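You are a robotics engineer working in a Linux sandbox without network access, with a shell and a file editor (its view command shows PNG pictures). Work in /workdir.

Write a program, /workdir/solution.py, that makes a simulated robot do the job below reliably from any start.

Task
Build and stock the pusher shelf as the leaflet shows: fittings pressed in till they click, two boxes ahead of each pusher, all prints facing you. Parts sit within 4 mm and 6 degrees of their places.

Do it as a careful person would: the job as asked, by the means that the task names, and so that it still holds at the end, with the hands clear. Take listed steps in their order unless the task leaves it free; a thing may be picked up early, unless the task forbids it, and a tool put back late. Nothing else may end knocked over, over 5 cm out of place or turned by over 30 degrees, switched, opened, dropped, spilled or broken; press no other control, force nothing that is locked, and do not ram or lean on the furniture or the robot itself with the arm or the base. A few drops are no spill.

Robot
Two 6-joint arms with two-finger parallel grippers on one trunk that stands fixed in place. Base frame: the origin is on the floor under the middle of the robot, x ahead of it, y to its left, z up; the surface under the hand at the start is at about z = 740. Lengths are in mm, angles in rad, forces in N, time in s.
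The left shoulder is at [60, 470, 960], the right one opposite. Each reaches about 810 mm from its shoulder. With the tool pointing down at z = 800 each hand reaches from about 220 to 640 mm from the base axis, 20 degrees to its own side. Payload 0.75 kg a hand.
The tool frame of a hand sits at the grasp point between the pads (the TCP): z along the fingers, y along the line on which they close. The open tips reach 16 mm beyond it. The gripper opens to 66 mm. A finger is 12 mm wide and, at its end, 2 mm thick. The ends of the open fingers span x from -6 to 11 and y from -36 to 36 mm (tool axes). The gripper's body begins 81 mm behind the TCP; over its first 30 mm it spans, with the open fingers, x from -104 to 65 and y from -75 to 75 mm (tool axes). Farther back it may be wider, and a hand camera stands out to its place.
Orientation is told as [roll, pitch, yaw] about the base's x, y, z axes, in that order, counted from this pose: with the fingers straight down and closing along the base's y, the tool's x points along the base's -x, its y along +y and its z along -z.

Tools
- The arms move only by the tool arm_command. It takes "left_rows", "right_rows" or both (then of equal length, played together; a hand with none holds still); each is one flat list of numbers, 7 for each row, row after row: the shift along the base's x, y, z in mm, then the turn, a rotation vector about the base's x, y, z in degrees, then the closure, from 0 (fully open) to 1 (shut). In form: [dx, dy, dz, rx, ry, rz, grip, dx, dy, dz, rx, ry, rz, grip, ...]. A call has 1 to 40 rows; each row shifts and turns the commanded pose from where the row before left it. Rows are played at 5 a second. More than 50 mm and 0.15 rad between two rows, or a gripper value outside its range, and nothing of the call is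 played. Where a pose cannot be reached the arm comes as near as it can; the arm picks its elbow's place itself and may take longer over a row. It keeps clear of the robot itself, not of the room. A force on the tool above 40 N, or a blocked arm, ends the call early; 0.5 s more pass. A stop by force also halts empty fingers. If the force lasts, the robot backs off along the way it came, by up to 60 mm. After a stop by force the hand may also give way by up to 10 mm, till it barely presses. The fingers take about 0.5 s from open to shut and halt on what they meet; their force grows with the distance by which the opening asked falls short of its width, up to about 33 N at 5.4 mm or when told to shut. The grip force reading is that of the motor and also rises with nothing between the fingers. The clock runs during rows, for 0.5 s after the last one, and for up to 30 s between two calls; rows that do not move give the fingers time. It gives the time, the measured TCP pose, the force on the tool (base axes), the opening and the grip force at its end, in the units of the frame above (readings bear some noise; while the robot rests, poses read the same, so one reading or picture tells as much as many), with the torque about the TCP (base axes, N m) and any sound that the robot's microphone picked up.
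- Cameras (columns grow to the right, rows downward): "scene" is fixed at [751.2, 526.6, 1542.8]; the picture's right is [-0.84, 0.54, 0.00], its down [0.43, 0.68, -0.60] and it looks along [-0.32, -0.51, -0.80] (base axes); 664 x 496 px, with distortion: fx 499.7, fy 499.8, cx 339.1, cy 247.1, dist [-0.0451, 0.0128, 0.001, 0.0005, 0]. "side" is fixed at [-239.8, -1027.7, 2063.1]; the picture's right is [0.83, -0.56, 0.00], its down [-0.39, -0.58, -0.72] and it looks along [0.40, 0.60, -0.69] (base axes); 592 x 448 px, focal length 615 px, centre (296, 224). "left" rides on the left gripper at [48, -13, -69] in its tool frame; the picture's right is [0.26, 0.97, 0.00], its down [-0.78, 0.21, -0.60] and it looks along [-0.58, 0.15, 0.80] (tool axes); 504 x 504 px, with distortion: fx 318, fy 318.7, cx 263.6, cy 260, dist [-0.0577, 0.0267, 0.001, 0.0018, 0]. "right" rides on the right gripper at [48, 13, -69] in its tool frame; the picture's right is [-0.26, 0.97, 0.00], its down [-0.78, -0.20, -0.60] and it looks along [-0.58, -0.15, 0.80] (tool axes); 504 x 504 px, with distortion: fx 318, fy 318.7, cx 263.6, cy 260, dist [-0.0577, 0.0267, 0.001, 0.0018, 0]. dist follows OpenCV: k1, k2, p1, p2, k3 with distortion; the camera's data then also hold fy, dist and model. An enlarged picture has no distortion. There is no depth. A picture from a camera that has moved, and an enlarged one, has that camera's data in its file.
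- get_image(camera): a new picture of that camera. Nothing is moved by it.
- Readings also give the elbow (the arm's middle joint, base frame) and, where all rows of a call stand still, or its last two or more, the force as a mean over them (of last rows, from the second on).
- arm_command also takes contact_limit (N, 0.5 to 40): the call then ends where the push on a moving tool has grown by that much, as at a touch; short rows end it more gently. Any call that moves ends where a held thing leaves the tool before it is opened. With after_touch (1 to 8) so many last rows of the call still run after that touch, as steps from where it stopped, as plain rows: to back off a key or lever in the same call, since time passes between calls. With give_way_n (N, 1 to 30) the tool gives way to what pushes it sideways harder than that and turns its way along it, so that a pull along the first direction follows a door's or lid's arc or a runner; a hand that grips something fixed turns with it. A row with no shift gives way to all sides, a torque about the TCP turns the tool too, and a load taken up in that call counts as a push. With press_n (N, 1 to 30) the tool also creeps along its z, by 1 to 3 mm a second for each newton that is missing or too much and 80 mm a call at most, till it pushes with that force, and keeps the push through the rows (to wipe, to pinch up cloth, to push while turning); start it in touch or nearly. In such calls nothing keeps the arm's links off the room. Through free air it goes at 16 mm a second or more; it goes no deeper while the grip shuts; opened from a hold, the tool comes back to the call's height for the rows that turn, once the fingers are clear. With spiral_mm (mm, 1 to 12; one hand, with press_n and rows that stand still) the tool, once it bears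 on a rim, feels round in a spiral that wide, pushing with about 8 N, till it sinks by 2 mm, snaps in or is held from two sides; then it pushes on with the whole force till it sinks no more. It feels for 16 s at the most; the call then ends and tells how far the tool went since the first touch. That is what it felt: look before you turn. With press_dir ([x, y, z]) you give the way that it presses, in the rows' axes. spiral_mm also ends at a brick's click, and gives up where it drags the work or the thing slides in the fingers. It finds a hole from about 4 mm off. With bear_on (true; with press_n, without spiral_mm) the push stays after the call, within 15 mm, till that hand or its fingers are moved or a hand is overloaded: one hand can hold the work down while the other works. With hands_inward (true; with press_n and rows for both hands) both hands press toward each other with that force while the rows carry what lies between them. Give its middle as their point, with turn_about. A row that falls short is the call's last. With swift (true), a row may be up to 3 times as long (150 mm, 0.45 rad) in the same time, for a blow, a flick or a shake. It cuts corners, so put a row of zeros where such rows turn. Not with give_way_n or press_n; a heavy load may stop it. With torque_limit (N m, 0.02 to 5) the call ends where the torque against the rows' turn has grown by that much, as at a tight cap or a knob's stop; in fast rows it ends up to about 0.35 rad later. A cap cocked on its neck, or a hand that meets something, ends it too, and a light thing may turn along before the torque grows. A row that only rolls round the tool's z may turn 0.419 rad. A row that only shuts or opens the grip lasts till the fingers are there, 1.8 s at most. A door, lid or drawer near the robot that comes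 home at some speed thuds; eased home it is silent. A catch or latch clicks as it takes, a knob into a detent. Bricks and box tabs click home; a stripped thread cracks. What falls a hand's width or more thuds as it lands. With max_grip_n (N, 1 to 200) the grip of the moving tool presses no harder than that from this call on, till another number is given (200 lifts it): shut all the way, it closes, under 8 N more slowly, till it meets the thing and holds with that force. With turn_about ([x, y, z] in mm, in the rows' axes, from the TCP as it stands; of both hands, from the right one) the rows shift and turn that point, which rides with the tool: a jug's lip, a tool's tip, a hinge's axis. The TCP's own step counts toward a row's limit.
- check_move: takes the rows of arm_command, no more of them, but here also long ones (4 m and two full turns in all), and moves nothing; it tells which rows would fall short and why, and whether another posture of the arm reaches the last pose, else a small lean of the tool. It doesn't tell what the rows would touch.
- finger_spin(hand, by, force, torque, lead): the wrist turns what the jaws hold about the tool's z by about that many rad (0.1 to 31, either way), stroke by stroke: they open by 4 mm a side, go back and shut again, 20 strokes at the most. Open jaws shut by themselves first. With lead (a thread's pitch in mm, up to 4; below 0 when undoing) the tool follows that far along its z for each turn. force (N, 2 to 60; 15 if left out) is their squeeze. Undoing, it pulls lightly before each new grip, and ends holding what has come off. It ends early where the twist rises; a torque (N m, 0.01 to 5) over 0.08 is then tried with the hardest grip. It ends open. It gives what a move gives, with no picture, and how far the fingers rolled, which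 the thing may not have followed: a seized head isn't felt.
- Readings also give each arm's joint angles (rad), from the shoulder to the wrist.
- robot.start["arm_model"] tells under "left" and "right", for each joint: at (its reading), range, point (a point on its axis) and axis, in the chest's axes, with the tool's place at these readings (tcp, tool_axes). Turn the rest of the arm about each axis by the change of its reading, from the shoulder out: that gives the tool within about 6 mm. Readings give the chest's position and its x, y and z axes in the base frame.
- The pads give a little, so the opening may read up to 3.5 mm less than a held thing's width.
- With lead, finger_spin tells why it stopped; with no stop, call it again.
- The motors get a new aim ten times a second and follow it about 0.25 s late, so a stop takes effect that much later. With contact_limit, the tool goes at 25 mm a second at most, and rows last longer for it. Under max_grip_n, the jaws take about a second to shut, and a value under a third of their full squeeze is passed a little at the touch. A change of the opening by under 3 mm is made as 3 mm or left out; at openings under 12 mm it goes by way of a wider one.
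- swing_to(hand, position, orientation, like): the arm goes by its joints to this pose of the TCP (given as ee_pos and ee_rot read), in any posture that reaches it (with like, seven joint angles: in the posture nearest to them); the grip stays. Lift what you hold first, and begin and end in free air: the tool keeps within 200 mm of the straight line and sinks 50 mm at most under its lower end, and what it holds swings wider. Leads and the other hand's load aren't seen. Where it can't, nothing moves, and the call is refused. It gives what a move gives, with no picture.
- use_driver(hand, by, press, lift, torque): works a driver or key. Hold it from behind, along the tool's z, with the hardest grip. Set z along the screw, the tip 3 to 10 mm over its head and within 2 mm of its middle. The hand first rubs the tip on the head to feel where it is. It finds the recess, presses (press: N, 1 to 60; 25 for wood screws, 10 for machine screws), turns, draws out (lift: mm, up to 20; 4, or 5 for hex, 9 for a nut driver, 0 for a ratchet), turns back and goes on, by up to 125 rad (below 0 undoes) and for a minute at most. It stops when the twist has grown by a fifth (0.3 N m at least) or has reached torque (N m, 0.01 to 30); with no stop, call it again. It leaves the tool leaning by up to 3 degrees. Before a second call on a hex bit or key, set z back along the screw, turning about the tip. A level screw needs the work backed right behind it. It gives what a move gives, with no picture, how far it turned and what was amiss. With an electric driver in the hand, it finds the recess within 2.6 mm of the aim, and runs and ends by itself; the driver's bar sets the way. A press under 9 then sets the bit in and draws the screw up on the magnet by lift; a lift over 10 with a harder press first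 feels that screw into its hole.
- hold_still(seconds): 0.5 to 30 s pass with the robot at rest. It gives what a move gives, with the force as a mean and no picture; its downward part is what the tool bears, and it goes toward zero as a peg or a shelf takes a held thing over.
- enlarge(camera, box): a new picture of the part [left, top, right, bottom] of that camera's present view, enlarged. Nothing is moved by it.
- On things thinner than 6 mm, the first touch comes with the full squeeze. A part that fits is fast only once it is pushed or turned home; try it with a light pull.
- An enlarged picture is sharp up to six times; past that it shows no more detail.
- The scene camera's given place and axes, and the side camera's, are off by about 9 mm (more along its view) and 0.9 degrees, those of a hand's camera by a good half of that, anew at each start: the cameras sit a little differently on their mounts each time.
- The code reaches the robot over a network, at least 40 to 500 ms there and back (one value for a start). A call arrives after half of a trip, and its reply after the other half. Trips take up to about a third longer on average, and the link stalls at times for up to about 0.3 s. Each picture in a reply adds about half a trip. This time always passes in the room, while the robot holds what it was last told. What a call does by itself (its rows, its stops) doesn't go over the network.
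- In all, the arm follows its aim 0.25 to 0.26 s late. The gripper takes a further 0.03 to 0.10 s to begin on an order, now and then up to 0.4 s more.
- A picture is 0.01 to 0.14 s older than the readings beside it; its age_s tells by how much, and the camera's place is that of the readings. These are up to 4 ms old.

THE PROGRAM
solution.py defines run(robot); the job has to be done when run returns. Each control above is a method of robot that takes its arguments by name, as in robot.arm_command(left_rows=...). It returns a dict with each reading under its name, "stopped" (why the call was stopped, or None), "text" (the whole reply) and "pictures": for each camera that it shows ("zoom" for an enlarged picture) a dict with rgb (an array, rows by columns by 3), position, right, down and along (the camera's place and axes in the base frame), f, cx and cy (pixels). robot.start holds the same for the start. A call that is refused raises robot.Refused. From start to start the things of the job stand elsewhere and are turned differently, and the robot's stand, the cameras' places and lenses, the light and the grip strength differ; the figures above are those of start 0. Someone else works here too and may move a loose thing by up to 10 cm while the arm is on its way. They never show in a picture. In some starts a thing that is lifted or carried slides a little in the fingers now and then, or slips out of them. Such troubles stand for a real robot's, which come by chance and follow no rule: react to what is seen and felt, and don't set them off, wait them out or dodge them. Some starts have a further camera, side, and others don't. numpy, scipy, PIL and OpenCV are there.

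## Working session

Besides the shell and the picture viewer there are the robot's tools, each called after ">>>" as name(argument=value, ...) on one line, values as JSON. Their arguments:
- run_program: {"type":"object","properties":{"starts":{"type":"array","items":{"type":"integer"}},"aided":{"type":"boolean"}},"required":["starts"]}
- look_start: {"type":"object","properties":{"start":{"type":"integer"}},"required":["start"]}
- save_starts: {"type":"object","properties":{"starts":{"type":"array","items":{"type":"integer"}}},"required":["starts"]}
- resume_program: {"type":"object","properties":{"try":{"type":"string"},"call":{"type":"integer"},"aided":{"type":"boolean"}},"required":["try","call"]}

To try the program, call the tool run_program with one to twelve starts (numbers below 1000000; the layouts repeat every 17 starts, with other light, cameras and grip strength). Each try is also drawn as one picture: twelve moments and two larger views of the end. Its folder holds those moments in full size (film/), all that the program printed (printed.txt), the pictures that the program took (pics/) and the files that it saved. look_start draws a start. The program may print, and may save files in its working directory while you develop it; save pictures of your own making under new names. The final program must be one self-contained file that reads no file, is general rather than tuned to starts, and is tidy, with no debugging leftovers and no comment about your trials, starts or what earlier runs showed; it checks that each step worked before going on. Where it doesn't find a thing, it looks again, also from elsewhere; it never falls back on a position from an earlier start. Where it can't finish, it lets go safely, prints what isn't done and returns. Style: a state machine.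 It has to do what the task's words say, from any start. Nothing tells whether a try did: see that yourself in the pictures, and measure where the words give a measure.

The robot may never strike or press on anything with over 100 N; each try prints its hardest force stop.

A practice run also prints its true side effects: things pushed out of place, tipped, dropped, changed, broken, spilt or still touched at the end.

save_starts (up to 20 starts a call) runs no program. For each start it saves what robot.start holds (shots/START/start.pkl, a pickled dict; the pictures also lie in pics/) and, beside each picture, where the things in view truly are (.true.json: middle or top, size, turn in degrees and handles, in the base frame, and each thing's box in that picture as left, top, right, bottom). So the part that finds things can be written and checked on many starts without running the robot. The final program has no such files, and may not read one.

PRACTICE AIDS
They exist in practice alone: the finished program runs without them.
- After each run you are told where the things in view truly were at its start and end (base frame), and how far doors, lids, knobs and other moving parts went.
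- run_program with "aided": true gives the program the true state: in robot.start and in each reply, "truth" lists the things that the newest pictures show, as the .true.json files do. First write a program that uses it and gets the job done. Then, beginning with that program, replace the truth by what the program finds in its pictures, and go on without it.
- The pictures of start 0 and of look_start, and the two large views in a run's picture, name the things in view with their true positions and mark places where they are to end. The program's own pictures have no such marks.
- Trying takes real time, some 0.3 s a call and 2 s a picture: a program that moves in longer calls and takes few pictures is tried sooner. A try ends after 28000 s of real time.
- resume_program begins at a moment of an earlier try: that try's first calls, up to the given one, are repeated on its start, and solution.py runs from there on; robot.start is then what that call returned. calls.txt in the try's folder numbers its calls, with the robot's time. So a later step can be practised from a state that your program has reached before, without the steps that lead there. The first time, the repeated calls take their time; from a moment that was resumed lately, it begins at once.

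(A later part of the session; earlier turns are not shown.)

```bash
cd /workdir && cat src/c_vision.py
```

```text
# ------------------------------------------------------------------------------------------------ vision

class View:
    """A picture of a hand camera, with the camera's pose and the pixels that the fingers leave free."""

    FINGER_HULLS = ([(x, y, 16) for x in (-2, 8.5) for y in (0, 2)] + [(x, y, -32) for x in (-19, 18) for y in (3.5, 23)],
                    [(x, y, z) for x, z in ((18, -30), (-19, -32), (25, -38), (27, -48), (-22, -50)) for y in (4, 25)])

    def __init__(self, picture, arm):
        self.side, self.joints = arm.side, arm.joints - arm.offsets
        self.pose = arm.tool @ arm.mount
        self.image = picture["rgb"].astype(np.float32)
        self.focal = np.array([picture["f"], picture.get("fy", picture["f"])])
        self.centre = np.array([picture["cx"], picture["cy"]])
        self.distortion = picture.get("dist")
        hidden = np.zeros(self.image.shape[:2], np.uint8)
        for side, hull in itertools.product((1, -1), self.FINGER_HULLS):
            corners = apply(invert(arm.mount), (np.array(hull) + [0, arm.width / 2, 0]) * [1, side, 1])
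            pixels = corners[:, :2] / np.maximum(corners[:, 2:], 6) * self.focal + self.centre
            cv2.fillConvexPoly(hidden, cv2.convexHull(pixels.astype(np.int32)), 1)
        self.free = 1 - cv2.dilate(hidden, np.ones((5, 5), np.uint8))
        self.others = NOTHING

    def without(self, things):
        """The same view with the pixels of these things blanked out."""
        view = copy.copy(self)
        view.free = self.free.copy()
        for corners in (corners for thing in things for corners in thing.hull.grown(1.5).corners()):
            if apply(invert(self.pose), corners)[:, Z].min() > 20:
                cv2.fillConvexPoly(view.free, cv2.convexHull(self.project(corners).astype(np.int32)), 0)
        return view

    def pixels(self, points):
        """Where points of the camera's frame appear."""
        flat = points[..., :2] / np.maximum(points[..., 2:], 1.0)
        if self.distortion is not None:
            k1, k2, p1, p2 = self.distortion[:4]
            x, y = flat[..., :1], flat[..., 1:]
            r = np.minimum(x * x + y * y, 2.0)
            flat = flat * (1 + k1 * r + k2 * r * r) + np.concatenate(
                [2 * p1 * x * y + p2 * (r + 2 * x * x), p1 * (r + 2 * y * y) + 2 * p2 * x * y], -1)
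        return flat * self.focal + self.centre

    def project(self, points):
        return self.pixels(apply(invert(self.pose), points))

    def rays(self, pixels):
        """The directions in which pixels look."""
        points = np.column_stack([(pixels - self.centre) / self.focal, np.ones(len(pixels))])
        points[:, :2] += (pixels - self.pixels(points)) / self.focal
        return unit(points @ self.pose[:3, :3].T)

    def shows(self, points):
        pixels = np.round(self.project(points)).astype(int)
        inside = np.clip(pixels, 3, np.array(self.free.shape[::-1]) - 4)
        ahead = (points - self.pose[:3, 3]) @ self.pose[:3, Z] > 20
        return ahead & (inside == pixels).all(-1) & (self.free[inside[..., 1], inside[..., 0]] > 0)

    def colours(self, points):
        """The colours at a grid of points."""
        return cv2.remap(self.image, self.project(points).astype(np.float32), None, cv2.INTER_LINEAR, borderMode=cv2.BORDER_REPLICATE)

    def edges_near(self, start, end, step, reach):
        """For each piece of an outline: its normal, and the offsets and strengths of the best edges along it."""
        normal = unit((end - start)[:, ::-1] * [1, -1])
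        offsets = np.arange(-int(reach) - 4, int(reach) + 5)
        along = start[:, None] + np.linspace(0.05, 0.95, 7)[:, None] * (end - start)[:, None]
        grid = (along[:, :, None] + offsets[:, None] * normal[:, None, None]).astype(np.float32)
        profile, free = (cv2.remap(image, grid.reshape(len(start), -1, 2), None, cv2.INTER_LINEAR)
                         .reshape(len(start), 7, len(offsets), -1) for image in (self.image, self.free))
        profile = profile.mean(1)
        slope = gaussian_filter1d(profile, 1.0, axis=1, order=1) / (profile.mean(2, keepdims=True) + 20)
        signed = np.maximum((slope * unit(step)[:, None]).sum(-1), 0)
        strength = np.where(norm(step)[:, None] > 0.24, signed, norm(slope)) / np.sqrt(3)
        before, here, after = strength[:, 3:-5], strength[:, 4:-4], strength[:, 5:-3]
        clear = free.min(1)[..., 0] > 0
        peaks = np.where((here > before) & (here >= after) & clear[:, 2:-6] & clear[:, 6:-2], here, 0)
        best = np.arange(len(start))[:, None], np.argsort(-peaks, 1)[:, :4]
        between_pixels = 0.5 * (before - after) / np.minimum(before - 2 * here + after, -1e-9)
        return normal, offsets[4:-4][best[1]] + between_pixels[best].clip(-0.5, 0.5), peaks[best]


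Match = namedtuple("Match", "support extent")


def fit(views, things, place, spread, reaches, around=(), faint=0.015):
    """Fits the outlines of things to the edges in the views.

    place(values) sets the poses of things and views; spread tells how far from zero each value may be.
    The match gives, for each view and thing, the share of the outline that lies on edges, and its extent.
    """
    spread = np.array(spread, float)
    values = np.zeros(len(spread))
    for reach in reaches:
        place(values * spread)
        scene = join([thing.parts for thing in (*things, *around)]) + TABLE_TOP
        pairs = [(i, j, *thing.outline(view, scene + view.others)) for i, view in enumerate(views)
                 for j, thing in enumerate(things)]
        pairs = [pair for pair in pairs if len(pair[2])]
        support, extent = np.zeros((2, len(views), len(things)))
        if not pairs:
            return Match(support, extent)

        def seen_at(trial):
            place(trial * spread)
            cameras = [invert(view.pose) for view in views]
            return [apply(cameras[i] @ things[j].pose, np.array([start, end])) for i, j, start, end, _ in pairs]

        nudged = [seen_at(values + 1e-3 * nudge) for nudge in np.eye(len(values))]
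        found = []
        for k, ((i, j, _, _, step), ends) in enumerate(zip(pairs, seen_at(values))):
            pixels = views[i].pixels(ends)
            normal, offsets, strengths = views[i].edges_near(*pixels, step, reach)
            moved = views[i].pixels(np.array([trial[k] for trial in nudged])) - pixels
            blur = np.hypot(0.6, 0.3 * views[i].focal[0] / ends[0, :, Z])
            found.append(((moved.mean(1) * normal).sum(-1).T / 1e-3, offsets, strengths, blur,
                          np.minimum(0.25 + norm(step), 1), np.full(len(step), i * len(things) + j)))
        slopes, offsets, strengths, blur, weights, owner = map(np.concatenate, zip(*found))
        belief = strengths ** 2 / (strengths ** 2 + faint ** 2)
        change = np.zeros(len(values))
        for width in np.geomspace(reach / 2, reach / 7, 6):
            errors, sigma = offsets - (slopes @ change)[:, None], np.maximum(width, blur)[:, None]
            shares = belief * np.exp(-0.5 * (errors / sigma) ** 2)
            shares *= 0.5 * weights[:, None] / (shares.sum(1, keepdims=True) + 0.1) / sigma ** 2
            information = slopes.T @ (slopes * shares.sum(1, keepdims=True)) + np.eye(len(values))
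            change += np.linalg.solve(information, slopes.T @ (shares * errors).sum(1) - values - change)
        values += change
    place(values * spread)
    errors = offsets - (slopes @ change)[:, None]
    on_edge = (belief * np.exp(-0.5 * (errors / (1.5 * blur[:, None])) ** 2)).max(1)
    np.add.at(support.ravel(), owner, weights * on_edge)
    np.add.at(extent.ravel(), owner, weights)
    return Match(support, extent)


def share(match, index=0):
    """How much of a thing's outline lies on edges; a short outline counts for less."""
    return match.support[:, index].sum() / (match.extent[:, index].sum() + 3)


def hues(image):
    """For each name of a colour, where the picture has it."""
    brightness = image.max(-1)
    greys = (image.min(-1) > 0.8 * brightness) & (brightness > 70) & (brightness < 250)
    grey = np.median(image[greys], 0) if greys.sum() > 500 else np.full(3, 180.0)
    hue, saturation, value = cv2.split(cv2.cvtColor((image / grey).astype(np.float32), cv2.COLOR_RGB2HSV))
    lit, warm = value > 0.3, (hue > 5) & (hue < 50)
    return {"dark": (value < 0.5) & (saturation < 0.3), "pale": (value > 0.5) & (saturation < 0.22),
            "wood": lit & warm & (hue > 22) & (saturation > 0.2) & (saturation < 0.62),
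            "yellow": lit & (hue > 42) & (hue < 70) & (saturation > 0.5),
            "orange": lit & warm & (hue < 34) & (saturation > 0.52),
            "teal": lit & (hue > 155) & (hue < 205) & (saturation > 0.3),
            "purple": lit & (hue > 245) & (hue < 305) & (saturation > 0.28)}


class Chart:
    """Views laid flat over a part of the table, at any height, to search them for shapes."""

    CELL, STOREY = 2.5, 4.5
    Eye = namedtuple("Eye", "pose focal shows")

    def __init__(self, views, low, high):
        self.views, self.storeys = views, {}
        self.x, self.y = np.meshgrid(*(np.arange(a, b, self.CELL) for a, b in zip(low, high)))
        self.hues = [hues(view.image) for view in views]

    def storey(self, level):
        """Edges at that height, as twice their angle in a complex number, and where each view shows it."""
        if level not in self.storeys:
            points = np.dstack([self.x, self.y, np.full_like(self.x, TABLE + level * self.STOREY)])
            edges, looks = 0, []
            for view in self.views:
                rays = points - view.pose[:3, 3]
                weight = view.shows(points) * abs(rays[..., Z]) * 300.0 ** 2 / norm(rays) ** 3
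                flat = np.log(view.colours(points) + 20)
                flat -= cv2.GaussianBlur(flat, (0, 0), 2)
                slope = cv2.Sobel(flat, -1, 1, 0, scale=1 / 8) + 1j * cv2.Sobel(flat, -1, 0, 1, scale=1 / 8)
                power = (abs(slope) ** 2).sum(-1)
                edges = edges + weight * (slope ** 2).sum(-1) / (power + cv2.GaussianBlur(power, (0, 0), 1.5) + 0.02 ** 2)
                looks.append((view.project(points).astype(np.float32), weight))
            total = sum(weight for _, weight in looks) + 0.1
            self.storeys[level] = edges / total, [(pixels, weight / total) for pixels, weight in looks]
        return self.storeys[level]

    def tint(self, hue, height):
        _, looks = self.storey(round(height / self.STOREY))
        return sum(weight * cv2.remap(known[hue].astype(np.float32), pixels, None, cv2.INTER_LINEAR)
                   for known, (pixels, weight) in zip(self.hues, looks))

    def stencil(self, thing):
        """The level edges of a thing that show from above: their middles, directions and weights."""
        found = []
        for x, y in itertools.product((-140, 140), repeat=2):
            eye = self.Eye(shift(x, y, TABLE + 400), [900.0], lambda points: np.ones(len(points), bool))
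            start, end, step = thing.outline(eye, thing.parts + TABLE_TOP)
            start, end = apply(thing.pose, start), apply(thing.pose, end)
            level = abs(unit(end - start)[:, Z]) < 0.3
            found.append(((start + end)[level] / 2, np.where(abs(unit(end - start)[level, Y]) > 0.7, 1, -1),
                          np.minimum(0.25 + norm(step[level]), 1)))
        return map(np.concatenate, zip(*found))

    def search(self, kind, rest, count):
        """The likeliest poses of a kind of thing that lies in a given way."""
        thing = Thing(kind, shift(z=TABLE) @ rest)
        points, signs, weights = self.stencil(thing)
        levels = np.round((points[:, Z] - TABLE) / self.STOREY).astype(int)
        radius = int(norm(points[:, :2]).max() / self.CELL) + 2
        yaws = np.linspace(0, 2 * np.pi, 4 * min(radius, 26), endpoint=False)
        scores = np.zeros((len(yaws),) + self.x.shape, np.float32)
        for level in (level for level in set(levels) if weights[levels == level].sum() > 0.06 * weights.sum()):
            here = levels == level
            for score, yaw in zip(scores, yaws):
                cells = np.round(apply(turn(Z, yaw), points[here]) / self.CELL).astype(int) + radius
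                kernel = np.zeros((2 * radius + 1,) * 2, np.float32)
                np.add.at(kernel, (cells[:, Y], cells[:, X]), (signs * weights)[here] / weights.sum())
                aligned = (self.storey(level)[0] * np.exp(-2j * yaw)).real.astype(np.float32)
                score += cv2.filter2D(aligned, -1, kernel, borderType=cv2.BORDER_CONSTANT)
        tint = self.tint(thing.shape.hue, 0.8 * (points[:, Z].max() - TABLE) if kind in BOX_LOOKS else 9)
        best = scores.max(0) * np.clip(2 * cv2.blur(tint, (radius // 3,) * 2), 0, 1)
        rows, columns = np.nonzero((best == cv2.dilate(best, np.ones((7, 7)))) & (best > 0.04))
        return [on_table(self.x[cell], self.y[cell], yaws[scores[:, cell[0], cell[1]].argmax()]) @ rest
                for cell in sorted(zip(rows, columns), key=lambda cell: -best[cell])[:count]]


def slid(pose, values):
    """A pose shifted along the table and turned about the upright through its origin."""
    return make_pose(turn(Z, values[2])[:3, :3] @ pose[:3, :3], pose[:3, 3] + [*values[:2], 0])


def settle(views, thing, around=(), reaches=(7, 4, 3)):
    """Slides a thing on the table until it fits the views, each of which may be a little off."""
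    start, cameras = thing.pose, np.array([view.pose for view in views]).reshape(-1, 4, 4)

    def place(values):
        thing.pose = slid(start, values[:3])
        for view, pose in zip(views, cameras @ shift(*values[3:].reshape(-1, 3).T)):
            view.pose = pose

    match = fit(views, [thing], place, [6, 6, 0.12] + [0.7] * 3 * len(views), reaches, around)
    for view, pose in zip(views, cameras):
        view.pose = pose
    return match


class FingerEdges:
    """The outline of the fingers near their tips, which shows where the hand's camera sits."""

    parts, pose = NOTHING, np.eye(4)

    def __init__(self, widths):
        self.widths = widths

    def outline(self, view, scene):
        found = []
        for side in (1, -1):
            front, back, outer, front_root, back_root = (
                np.array([[8.2, 0, 16], [-1.4, -0.1, 16], [8.2, 2, 16], [14.1, 14.2, -13], [-14.6, 3.35, -21]])
                + [0, self.widths[view] / 2, 0]) * [1, side, 1]
            for start, end, marks in ((outer, front_root, np.linspace(0.05, 1, 6)), (back_root, back, np.linspace(0, 0.95, 6)),
                                      (back, front, np.linspace(0.15, 0.85, 4))):
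                points = start + marks[:, None] * (end - start)
                found.append((points[:-1], points[1:], np.full((len(marks) - 1, 3), float(side))))
        return [np.concatenate(column) for column in zip(*found)]


def moved_mount(mount, values):
    """A camera's mount shifted, and turned about the fingertips."""
    return shift(*TIP) @ twist(values) @ shift(*-TIP) @ mount


def calibrate_mount(arm, widths):
    """Finds the camera's place on the hand from views of the fingers at several widths."""
    nominal = arm.mount

    def place(values):
        arm.mount = moved_mount(nominal, values)
        for view in widths:
            view.pose, view.free[:] = arm.mount, 1

    return fit(list(widths), [FingerEdges(widths)], place, [4, 4, 4, 0.006, 0.006, 0.006], (50, 30, 20, 10, 6, 3, 3), faint=0.05)


def calibration(arms, views, things, leeway):
    """The unknowns of a calibration: the things, the joints' offsets and what is left of the cameras' error."""
    offsets = np.array([arm.offsets for arm in arms.values()])
    mounts, starts = [arm.mount for arm in arms.values()], [thing.pose for thing in things]
    owners = np.array([list(arms).index(view.side) for view in views])
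    joints = np.array([view.joints for view in views])
    spread = np.concatenate([np.tile(np.array([25, 25, 0.08]) * leeway, len(things)),
                             np.tile([0.03 * leeway] * 6 + [0.2] * 3 + [0.006] * 3, len(arms)),
                             np.tile([0.5] * 3 + [0.002] * 3, len(views))])

    def place(values):
        slides, errors, own = np.split(values, np.cumsum([3 * len(things), 12 * len(arms)]))
        for thing, start, slide in zip(things, starts, slides.reshape(-1, 3)):
            thing.pose = slid(start, slide)
        cameras = np.zeros((len(views), 4, 4))
        for k, (arm, error) in enumerate(zip(arms.values(), errors.reshape(-1, 12))):
            arm.offsets, arm.mount = offsets[k] + error[:6], moved_mount(mounts[k], error[6:])
            cameras[owners == k] = tool_pose(arm.side, joints[owners == k] + arm.offsets) @ arm.mount
        for view, pose in zip(views, cameras @ twist(own.reshape(-1, 6))):
            view.pose = pose

    return place, spread


def calibrate_on_deck(arms, sightings):
    """Calibrates the joints, given where the deck seems to be in each of several views; gives the deck."""
    views, poses = list(sightings), np.array(list(sightings.values()))
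    askew = yaw_of(poses)[:, None] - yaw_of(poses)
    apart = norm(poses[:, None, :2, 3] - poses[:, :2, 3]) + 150 * abs(np.sin(askew))
    middle = apart.sum(1).argmin()
    slab = Thing("slab", poses[middle])
    corners = slab.shape.hull.corners()[0, 1::2]
    seen = {view: view.project(apply(pose @ turn(Z, np.pi * (np.cos(angle) < 0)), corners))
            for view, pose, angle, off in zip(views, poses, askew[middle], apart[middle]) if off < 130}
    place, spread = calibration(arms, views, [slab], 1.0)

    def errors(values):
        place(values * spread)
        return np.concatenate([values] + [(view.project(apply(slab.pose, corners)) - pixels).ravel() / 4
                                          for view, pixels in seen.items()])

    errors(least_squares(errors, np.zeros(len(spread)), loss="soft_l1", max_nfev=15).x)
    fit(views, [slab], *calibration(arms, views, [slab], 0.7), (20, 12, 8, 5), faint=0.05)
    decks = [Thing("deck", slab.pose @ turn(Z, flip)) for flip in (0, np.pi)]
    return max(decks, key=lambda deck: share(settle(views, deck, reaches=(3, 3))))


def best_views(views, thing, count=4):
    """The views that show most of a thing, from nearest."""
    corners = thing.hull.corners().reshape(-1, 3)
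    merit = np.array([view.shows(corners).mean() ** 2 / norm(corners.mean(0) - view.pose[:3, 3]) for view in views])
    return [views[i] for i in np.argsort(-merit)[:count] if merit[i] > 0]


def likeness(views, thing):
    """How well the light and dark of a thing, and the green tint of a clear one, agree with the views."""
    sums, tints = np.zeros(3), []
    for view in views:
        corners = view.project(thing.hull.corners().reshape(-1, 3))
        cell = max(1.0, 1.5 * view.focal[0] / norm(thing.pose[:3, 3] - view.pose[:3, 3]))
        low = np.maximum(corners.min(0) - 8 * cell, 0)
        high = np.maximum(np.minimum(corners.max(0) + 8 * cell, view.free.shape[::-1]), low + 2 * cell)
        pixels = np.dstack(np.meshgrid(*(np.arange(a, b, cell) for a, b in zip(low, high))))
        _, drawn = (thing.parts + TABLE_TOP).trace(view.pose[:3, 3], view.rays(pixels.reshape(-1, 2)))
        seen, free = (cv2.remap(image, pixels.astype(np.float32), None, cv2.INTER_LINEAR) for image in (view.image, view.free))
        inside = np.zeros_like(free)
        cv2.fillConvexPoly(inside, cv2.convexHull(((corners - low) / cell).astype(np.int32)), 1)
        inside = (cv2.dilate(inside, np.ones((7, 7))) & cv2.erode(free, np.ones((5, 5)))) > 0
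        drawn, seen = np.log(drawn.reshape(seen.shape)), np.log(seen + 20)
        tinted, greenness = (drawn @ [-2, 1, 1] > 0.03) & (thing.parts.looks[-1, 3] < 1), seen @ [-2, 1, 1]
        if min((inside & tinted).sum(), (inside & ~tinted).sum()) > 100:
            tints.append(np.median(greenness[inside & tinted]) - np.median(greenness[inside & ~tinted]))
        drawn, seen = (np.tanh(8 * (cv2.GaussianBlur(image, (0, 0), 0.8) - cv2.GaussianBlur(image, (0, 0), 3)))[inside]
                       for image in (drawn, seen))
        sums += [(drawn * seen).sum(), (drawn * drawn).sum(), (seen * seen).sum()]
    return sums[0] / np.sqrt((sums[1] + 5) * (sums[2] + 5)) + 8 * np.clip(tints or 0, -0.05, 0.05).mean()


def merit_of(views, thing, reaches=(7, 4, 3)):
    """Fits a thing to its best views, and tells how likely it is to be there."""
    views = best_views(views, thing)
    return share(settle(views, thing, reaches=reaches)) * (0.5 + likeness(views, thing))


def turned_about(thing):
    """The same thing the other way round, with its main block in the same place."""
    pivot = shift(*thing.parts.poses[0, :3, 3])
    return Thing(thing.kind, pivot @ turn(Z, np.pi) @ invert(pivot) @ thing.pose)


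def candidates(chart, kind, rests, count):
    """Fitted guesses at where things of a kind lie, each with its merit."""
    things = [Thing(kind, pose) for rest in rests for pose in chart.search(kind, rest, count)]
    if kind not in (*BOX_LOOKS, "stand"):
        things += [turned_about(thing) for thing in things]
    return [(merit_of(chart.views, thing), thing) for thing in things]


def polished(views, thing):
    """The best fit among the poses that a long thing is easily mistaken in."""
    rivals = [Thing(thing.kind, thing.pose @ shift(*(slide * thing.shape.length))) for slide in (0, -10, 10, -22, 22)]
    best = max(rivals, key=lambda rival: merit_of(views, rival))
    return max((best, turned_about(best)), key=lambda rival: merit_of(views, rival))


def read_prints(views, box, around):
    """Turns the pose of a box so that the jar is upright on its front; tells how sure that is."""
    x, z = np.meshgrid(np.arange(-21, 22, 2.0), np.arange(3, 80, 2.0))
    prints = {-1: (abs(x) < 12) & (z > 35) & (z < 64), 1: (abs(x) < 15) & (z > 6) & (z < 34)}
    scene = join([thing.parts for thing in (box, *around)])
    poses = [box.pose @ shift(z=41) @ flip @ shift(z=-41) for flip in (np.eye(4), *(turn(k, np.pi) for k in (X, Y, Z)))]
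    scores = 0.25 * np.array([pose[Z, Z] > 0.9 for pose in poses])
    for view, (k, pose), face in itertools.product(views, enumerate(poses), prints):
        points = apply(pose, np.dstack([x, np.full_like(x, 14.0 * face), z]))
        rays = (points - view.pose[:3, 3]).reshape(-1, 3)
        facing = -face * unit(rays.mean(0)) @ pose[:3, Y]
        if facing > 0.15:
            seen = view.shows(points).ravel() & ((scene + view.others).trace(view.pose[:3, 3], unit(rays))[0] > norm(rays) - 2)
            if seen.mean() > 0.6:
                whiteness = view.colours(points).min(-1).ravel()[seen]
                agreement = np.nan_to_num(np.corrcoef(whiteness, prints[face].ravel()[seen])[0, 1])
                scores[k] += agreement * seen.mean() ** 2 * min(1.0, 700 * facing / norm(rays.mean(0)))
    box.pose = poses[scores.argmax()]
    return scores.max() - np.sort(scores)[-2]
```

```bash
cd /workdir && cat src/d_arm.py src/f_eyes.py
```

```text
# -------------------------------------------------------------------------------------------------- arms

Load = namedtuple("Load", "thing grip pose")
LEVER = np.array([1, 1, 1, 200, 200, 200])


class Link:
    """The robot's controls, with its newest readings and what it has heard."""

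    def __init__(self, robot):
        self.robot = robot
        self.readings = dict(robot.start)
        self.clicks = 0

    def call(self, control, **arguments):
        try:
            reply = getattr(self.robot, control)(**arguments)
        except self.robot.Refused as refusal:
            raise Trouble(f"{control} was refused: {refusal}") from refusal
        self.readings.update(reply)
        self.clicks += any(sound in str(reply.get("heard")) for sound in ("snap", "click"))
        return reply


class Arm:
    """One arm.  Its joints and its tool are the true ones: the readings plus the calibrated offsets."""

    PLAY = np.array([4, 12, 7, 3, 2, 5]) * 1e-3
    STIFFNESS = np.array([200.0, 265.0, 227.0, 40.0, 37.0, 25.0])

    def __init__(self, link, side):
        self.link, self.side = link, side
        self.offsets = self.usual_offsets = np.zeros(6)
        self.lead = self.strain = np.zeros(6)
        self.closure = 0.0
        self.load = None
        along = unit(np.array([-0.577, 0.1526 * SIGN[side], 0.8024]))
        right = unit(np.array([0.1526 * SIGN[side], 0.577, 0.0]))
        self.mount = make_pose(np.array([right, np.cross(along, right), along]).T, [47.9, -12.7 * SIGN[side], -69.1])

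    def reading(self, name):
        return np.array(self.link.readings[f"{self.side}_{name}"], float)

    @property
    def joints(self):
        rotation = Rotation.from_euler("xyz", self.reading("ee_rot")).as_matrix()
        return solve_joints(self.side, make_pose(rotation, self.reading("ee_pos")) @ TOOL_DOWN) + self.offsets

    @property
    def tool(self):
        return tool_pose(self.side, self.joints)

    @property
    def width(self):
        return float(self.reading("width"))

    @property
    def holding(self):
        """Whether the fingers still have the width of their load between them."""
        return self.load is not None and max(0.6, self.load.grip.width - 4) < self.width < self.load.grip.width + 3

    def blocks(self, joints=None):
        """The arm with its load, now or at other joint angles."""
        joints = self.joints if joints is None else joints
        body = arm_blocks(self.side, joints, self.width)
        return body + self.load.thing.shape.hull.at(tool_pose(self.side, joints) @ self.load.pose) if self.load else body

    def send(self, rows, **options):
        """Plays rows of shifts and turns; a stop or a lost load is trouble."""
        for first in range(0, len(rows), 40):
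            flat = [float(value) for row in rows[first:first + 40] for value in (*row, self.closure)]
            stopped = self.link.call("arm_command", **{f"{self.side}_rows": flat}, **options)["stopped"]
            if self.load:
                self.load.thing.pose = self.tool @ self.load.pose
                if not self.holding:
                    raise Trouble(f"the {self.load.thing.kind} has left the {self.side} hand")
            if stopped and "spiral_mm" not in options:
                self.strain = np.zeros(6)
                raise Trouble(f"the {self.side} arm was stopped: {stopped}")

    def play(self, path, stride):
        """Moves the motors' aim from here through joint angles, and keeps count of how far the arm stays behind."""
        rows, start = [], self.joints
        for first, last in zip([start, *path], path):
            for count in itertools.count(1):
                poses = tool_pose(self.side, np.linspace(first, last, count + 1) - self.offsets)
                steps = difference(poses[:-1], poses[1:])
                if norm(steps[:, :3]).max() <= stride and norm(steps[:, 3:]).max() <= min(0.14, stride / 200):
                    break
            rows += list(steps / [1, 1, 1, DEG, DEG, DEG])
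        self.send(rows + [np.zeros(6)] * (1 + (stride > 10) + (stride > 30)))
        self.strain = self.strain + path[-1] - self.joints

    def follow(self, path, stride=45.0):
        """Moves through joint angles, leading each joint by the play that it has to take up."""
        start = self.joints
        change = path[-1] - start
        wanted = np.sign(change) * self.PLAY * 0.8 - self.lead
        extra = np.where((abs(change) > 0.0008) & (wanted * change > 0), wanted, 0)
        self.play(np.array(path) + extra, stride)
        moved = self.joints - start
        self.lead = np.where(abs(moved) > 0.003, np.sign(moved) * self.PLAY,
                             np.clip(self.lead + change + extra - moved, -self.PLAY, self.PLAY))

    def go_straight(self, goal, stride=20.0, tries=2):
        """Moves the tool in a straight line, and once more if it has come to rest too far off."""
        for _ in range(tries):
            gap = difference(self.tool, goal)
            path = solve_joints(self.side, between(self.tool, goal, int(norm(gap * LEVER) / stride) + 1))
            if joint_room(path[1:]).min() < -0.15:
                raise Trouble(f"the {self.side} arm cannot reach that far")
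            self.follow(path[1:], stride * 1.2)
            if norm(difference(self.tool, goal)[:3]) < 4:
                break

    def home_in(self, goal, point=TIP, tolerance=0.7, tries=7):
        """Brings a point of the tool frame, and the yaw, to their goal; gives what is left.

        Small errors are taken up by the wrist and the shoulder alone, as the other joints stick.
        """
        for attempt in itertools.count():
            error = difference(self.tool @ shift(*point), goal @ shift(*point))[[0, 1, 2, 5]] * [1, 1, 1, 70]
            if abs(error).max() < tolerance or attempt == tries:
                return error[:3]
            short = 0.35 * error[Z] * (error[Z] < -2.5)
            if norm(error[:2]) > 3:
                change = solve_joints(self.side, shift(z=-short) @ goal) - self.joints
            else:
                slopes = jacobian(self.side, self.joints, point)[[0, 1, 2, 5]] * [[1], [1], [1], [70]]
                used, wanted = ([1, 3, 4, 5], [0, 1, 2, 3]) if not -0.3 < error[Z] < tolerance else ([3, 4, 5], [0, 1, 3])
                change = np.zeros(6)
                change[used] = np.linalg.solve(slopes[wanted][:, used], (error - [0, 0, short, 0])[wanted])
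            self.follow([self.joints + change], 8.0)

    def rise(self, height):
        self.go_straight(raised(self.side, self.tool, height), tries=1)

    def mark_slack(self):
        """Notes that the tool touches nothing yet."""
        self.strain = np.zeros(6)

    def push(self, force, point=TIP):
        """Leans on a point with this much more downward force, giving each joint its share."""
        torques = jacobian(self.side, self.joints, point)[Z] * -force / 1000
        self.play([self.joints + torques / self.STIFFNESS], 4.0)

    def press(self, limit, point=TIP):
        """Pushes down harder and harder, till something clicks or the force has grown by the limit."""
        clicks, start = self.link.clicks, self.reading("contact_force")[Z]
        for _ in range(int(limit / 5) + 3):
            force = self.reading("contact_force")[Z]
            if self.link.clicks > clicks or force - start > limit - 2 or force > 32:
                break
            self.push(5, point)

    def ease(self):
        """Takes back the force that has built up since the tool was slack."""
        self.play([self.joints - self.strain], 10.0)
        self.lead = self.strain = np.zeros(6)

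    def open_to(self, width):
        closure = float(np.clip(1 - width / FULL_OPENING, 0, 1))
        if closure != self.closure:
            self.closure = closure
            self.send([np.zeros(6)])

    def take(self, thing, grip):
        """Shuts the fingers on a thing, which they centre and square up between them."""
        self.open_to(0)
        seen = difference(invert(grip.pose) @ shift(*apply(grip.pose, TIP)),
                          invert(self.tool) @ thing.pose @ shift(*apply(grip.pose, TIP)))
        self.load = Load(thing, grip, shift(*TIP) @ twist(seen * [1, 0, 1, 0, 1, 0]) @ shift(*-TIP) @ invert(grip.pose))
        if not self.holding:
            raise Trouble(f"the {self.side} hand has missed the {thing.kind}")

    def let_go(self, play):
        self.load = None
        self.open_to(self.width + play)


# ----------------------------------------------------------------------------------------------- looking

FIXED = np.zeros(6)
ON_TABLE = np.array([4, 4, 0, 0, 0, 0.04])
IN_SLOT = np.array([3, 2, 1, 0.04, 0.04, 0.02])
IN_HAND = np.array([2.5, 0.4, 2.5, 0.04, 0.08, 0.015])
JOINT_DRIFT = np.array([0.003, 0.003, 0.003, 0.006, 0.006, 0.006])
FAR, NEAR = (26, 16, 9, 5, 3), (10, 6, 3, 3)
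FOUND = 0.3

# Viewpoints of the left arm, mirrored for the right: x, y, azimuth, elevation, distance and roll.
DECK_VIEWS = ((540, 10, -10, 45, 380, 25), (540, 10, -85, 48, 340, -20), (540, 10, -130, 58, 340, 0), (540, 10, -45, 70, 330, 40))
TABLE_VIEWS = ((370, 60, -25, 78, 370, 0), (560, 60, -35, 62, 400, 0), (330, 330, 0, 80, 400, 0), (600, 340, 0, 68, 410, 0),
               (480, 430, -75, 85, 400, 0), (480, 230, -80, 62, 370, 0), (480, 330, 70, 65, 360, 0))
TABLE_REGION = np.array([[190.0, -520.0], [850.0, 580.0]])


class Eyes:
    """Takes pictures with the hand cameras and brings the world up to date from them."""

    def __init__(self, link, world):
        self.link, self.world, self.arms = link, world, world.arms

    def look(self, arm, target=None, radius=110.0):
        """A view from where the hand is; with a target, the part around it enlarged."""
        if target is None:
            picture = self.link.call("get_image", camera=arm.side)["pictures"][arm.side]
        else:
            lens = self.link.robot.start["pictures"][arm.side]
            x, y, depth = apply(invert(arm.tool @ arm.mount), target)
            size = min(lens["rgb"].shape[:2])
            half = np.clip(radius * lens["f"] / depth, 45, size / 2)
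            column, row = np.clip(np.array([x, y]) * lens["f"] / depth + [lens["cx"], lens["cy"]], half, size - half)
            box = [int(edge) for edge in (column - half, row - half, column + half, row + half)]
            picture = self.link.call("enlarge", camera=arm.side, box=box)["pictures"]["zoom"]
        view, other = View(picture, arm), self.arms[OTHER[arm.side]]
        view.others = arm_blocks(other.side, other.joints, other.width)
        return view

    def measure(self, views, freedoms, reaches):
        """Fits things, each with its freedom, and the joints' drift; gives the share of each outline that fits.

        Nothing is changed if the first thing is not there.
        """
        world, things = self.world, list(freedoms)
        starts = np.array([world.local_pose(thing) for thing in things])
        pivots = shift(*np.transpose([TIP if thing in world.holders else thing.shape.hull.at(start).corners().mean((0, 1))
                                      for thing, start in zip(things, starts)]))
        spreads = np.array([JOINT_DRIFT, JOINT_DRIFT, *freedoms.values()])
        free = spreads > 0

        def place(values):
            motions = np.zeros(spreads.shape)
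            motions[free] = values
            for arm, drift in zip(self.arms.values(), motions):
                arm.offsets = arm.usual_offsets + drift
            for view in views:
                arm = self.arms[view.side]
                view.pose = tool_pose(arm.side, view.joints + arm.offsets) @ arm.mount
            world.set_local_poses(dict(zip(things, pivots @ twist(motions[2:]) @ invert(pivots) @ starts)))

        match = fit(views, things, place, spreads[free], reaches, [thing for thing in world.things if thing not in freedoms])
        if share(match) < FOUND:
            place(np.zeros(free.sum()))
        return {thing: share(match, index) for index, thing in enumerate(things)}

    def freedom(self, thing):
        if thing in self.world.holders:
            return IN_HAND
        if thing in self.world.seats:
            return FIXED if thing.kind in CLICKING else IN_SLOT
        return IN_SLOT if thing.hull.corners()[..., Z].min() > TABLE + 2 else ON_TABLE

    def landmarks(self, views, first):
        """A thing, and the others near it that the views show, each with its freedom."""
        near = [thing for thing in self.world.things if thing.kind != "leaflet" and thing.hull.gap(first.hull, 80) < 80
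                and any(view.shows(thing.hull.corners()).any() for view in views)]
        return {thing: self.freedom(thing) for thing in (first, *near)}

    def catch(self, views, thing):
        """Tries a thing at several poses near its own, as it may have slid, and keeps the one that fits best."""
        world, start, trials = self.world, self.world.local_pose(thing), []
        for slide in (0, -13, 13):
            world.set_local_poses({thing: start @ shift(*(slide * thing.shape.length))})
            found = self.measure(views, {thing: 1.5 * self.freedom(thing)}, FAR)[thing]
            trials.append((found - abs(slide) / 600, world.local_pose(thing)))
        found, pose = max(trials, key=lambda trial: trial[0])
        world.set_local_poses({thing: pose if found > FOUND else start})

    def confirm(self, views, thing, afresh=False):
        """Measures a thing among its neighbours; it is trouble if it is not about where it was."""
        if afresh:
            self.catch(views, thing)
        if self.measure(views, self.landmarks(views, thing), NEAR)[thing] < FOUND:
            raise Trouble(f"the {thing.kind} is not where it was")

    # -- finding things

    def find(self, views, wanted, region, toppled=False):
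        """Searches a region for things that are not known yet, as many of each kind as are wanted."""
        world, wanted = self.world, Counter(wanted)
        chart = Chart([view.without(world.things) for view in views], *region)
        guesses = [guess for kind, count in wanted.items() for guess in
                   candidates(chart, kind, SHAPES[kind].rests[:None if toppled or kind == "divider" else 1], 2 * count + 2)]
        for merit, thing in sorted(guesses, key=lambda guess: -guess[0]):
            known = join([other.hull for other in world.things if other.kind != "leaflet"])
            if merit > FOUND and wanted[thing.kind] > 0 and thing.hull.gap(known, 5) > -3:
                wanted[thing.kind] -= 1
                world.things.append(thing if thing.kind in BOX_LOOKS else polished(chart.views, thing))

    def find_stand_parts(self, views):
        """Finds which way round the stand is, by its flag, and what it holds."""
        stand = self.world.stand

        def yellowness(pose):
            card = apply(pose @ IN_STAND["flag"], [(x, 0, z) for x in (-12, 0, 12) for z in (35, 55, 75)])
            return sum((view.shows(card) & hues(view.image)["yellow"][tuple(view.project(card).astype(int).clip(0, 500).T[::-1])]).sum()
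                       for view in views)

        stand.pose = max((stand.pose, stand.pose @ turn(Z, np.pi)), key=yellowness)
        self.world.things += [Thing(kind, stand.pose @ place) for kind, place in IN_STAND.items()]

    def find_leaflet(self, views):
        """The leaflet's board stands behind the deck; if it is not seen, it is taken to be right behind it."""
        world = self.world
        back, (x, y) = world.deck.hull.corners()[..., X].max(), world.deck.pose[:2, 3]
        chart = Chart([view.without(world.things) for view in views], (x + 60, y - 200), (x + 330, y + 200))
        boards = [Thing("leaflet", on_table(*pose[:2, 3], FACING_ROBOT + wrap(2 * (yaw_of(pose) - FACING_ROBOT)) / 2))
                  for pose in chart.search("leaflet", np.eye(4), 4)]
        guesses = [(share(settle(best_views(views, board, 5), board, reaches=(20, 12, 7, 4, 3))), board) for board in boards]
        guesses = [(found, board) for found, board in guesses if found > 0.45 and board.pose[X, 3] > back]
        world.things.append(max(guesses, key=lambda guess: guess[0])[1] if guesses
                            else Thing("leaflet", on_table(back + 50, y, FACING_ROBOT)))

    def recalibrate(self, views, reaches):
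        things = [thing for thing in self.world.things if thing.kind in ("deck", "stand", *BOX_LOOKS)]
        fit(views, things, *calibration(self.arms, views, things, 0.5), reaches)
        for arm in self.arms.values():
            arm.usual_offsets = arm.offsets
```

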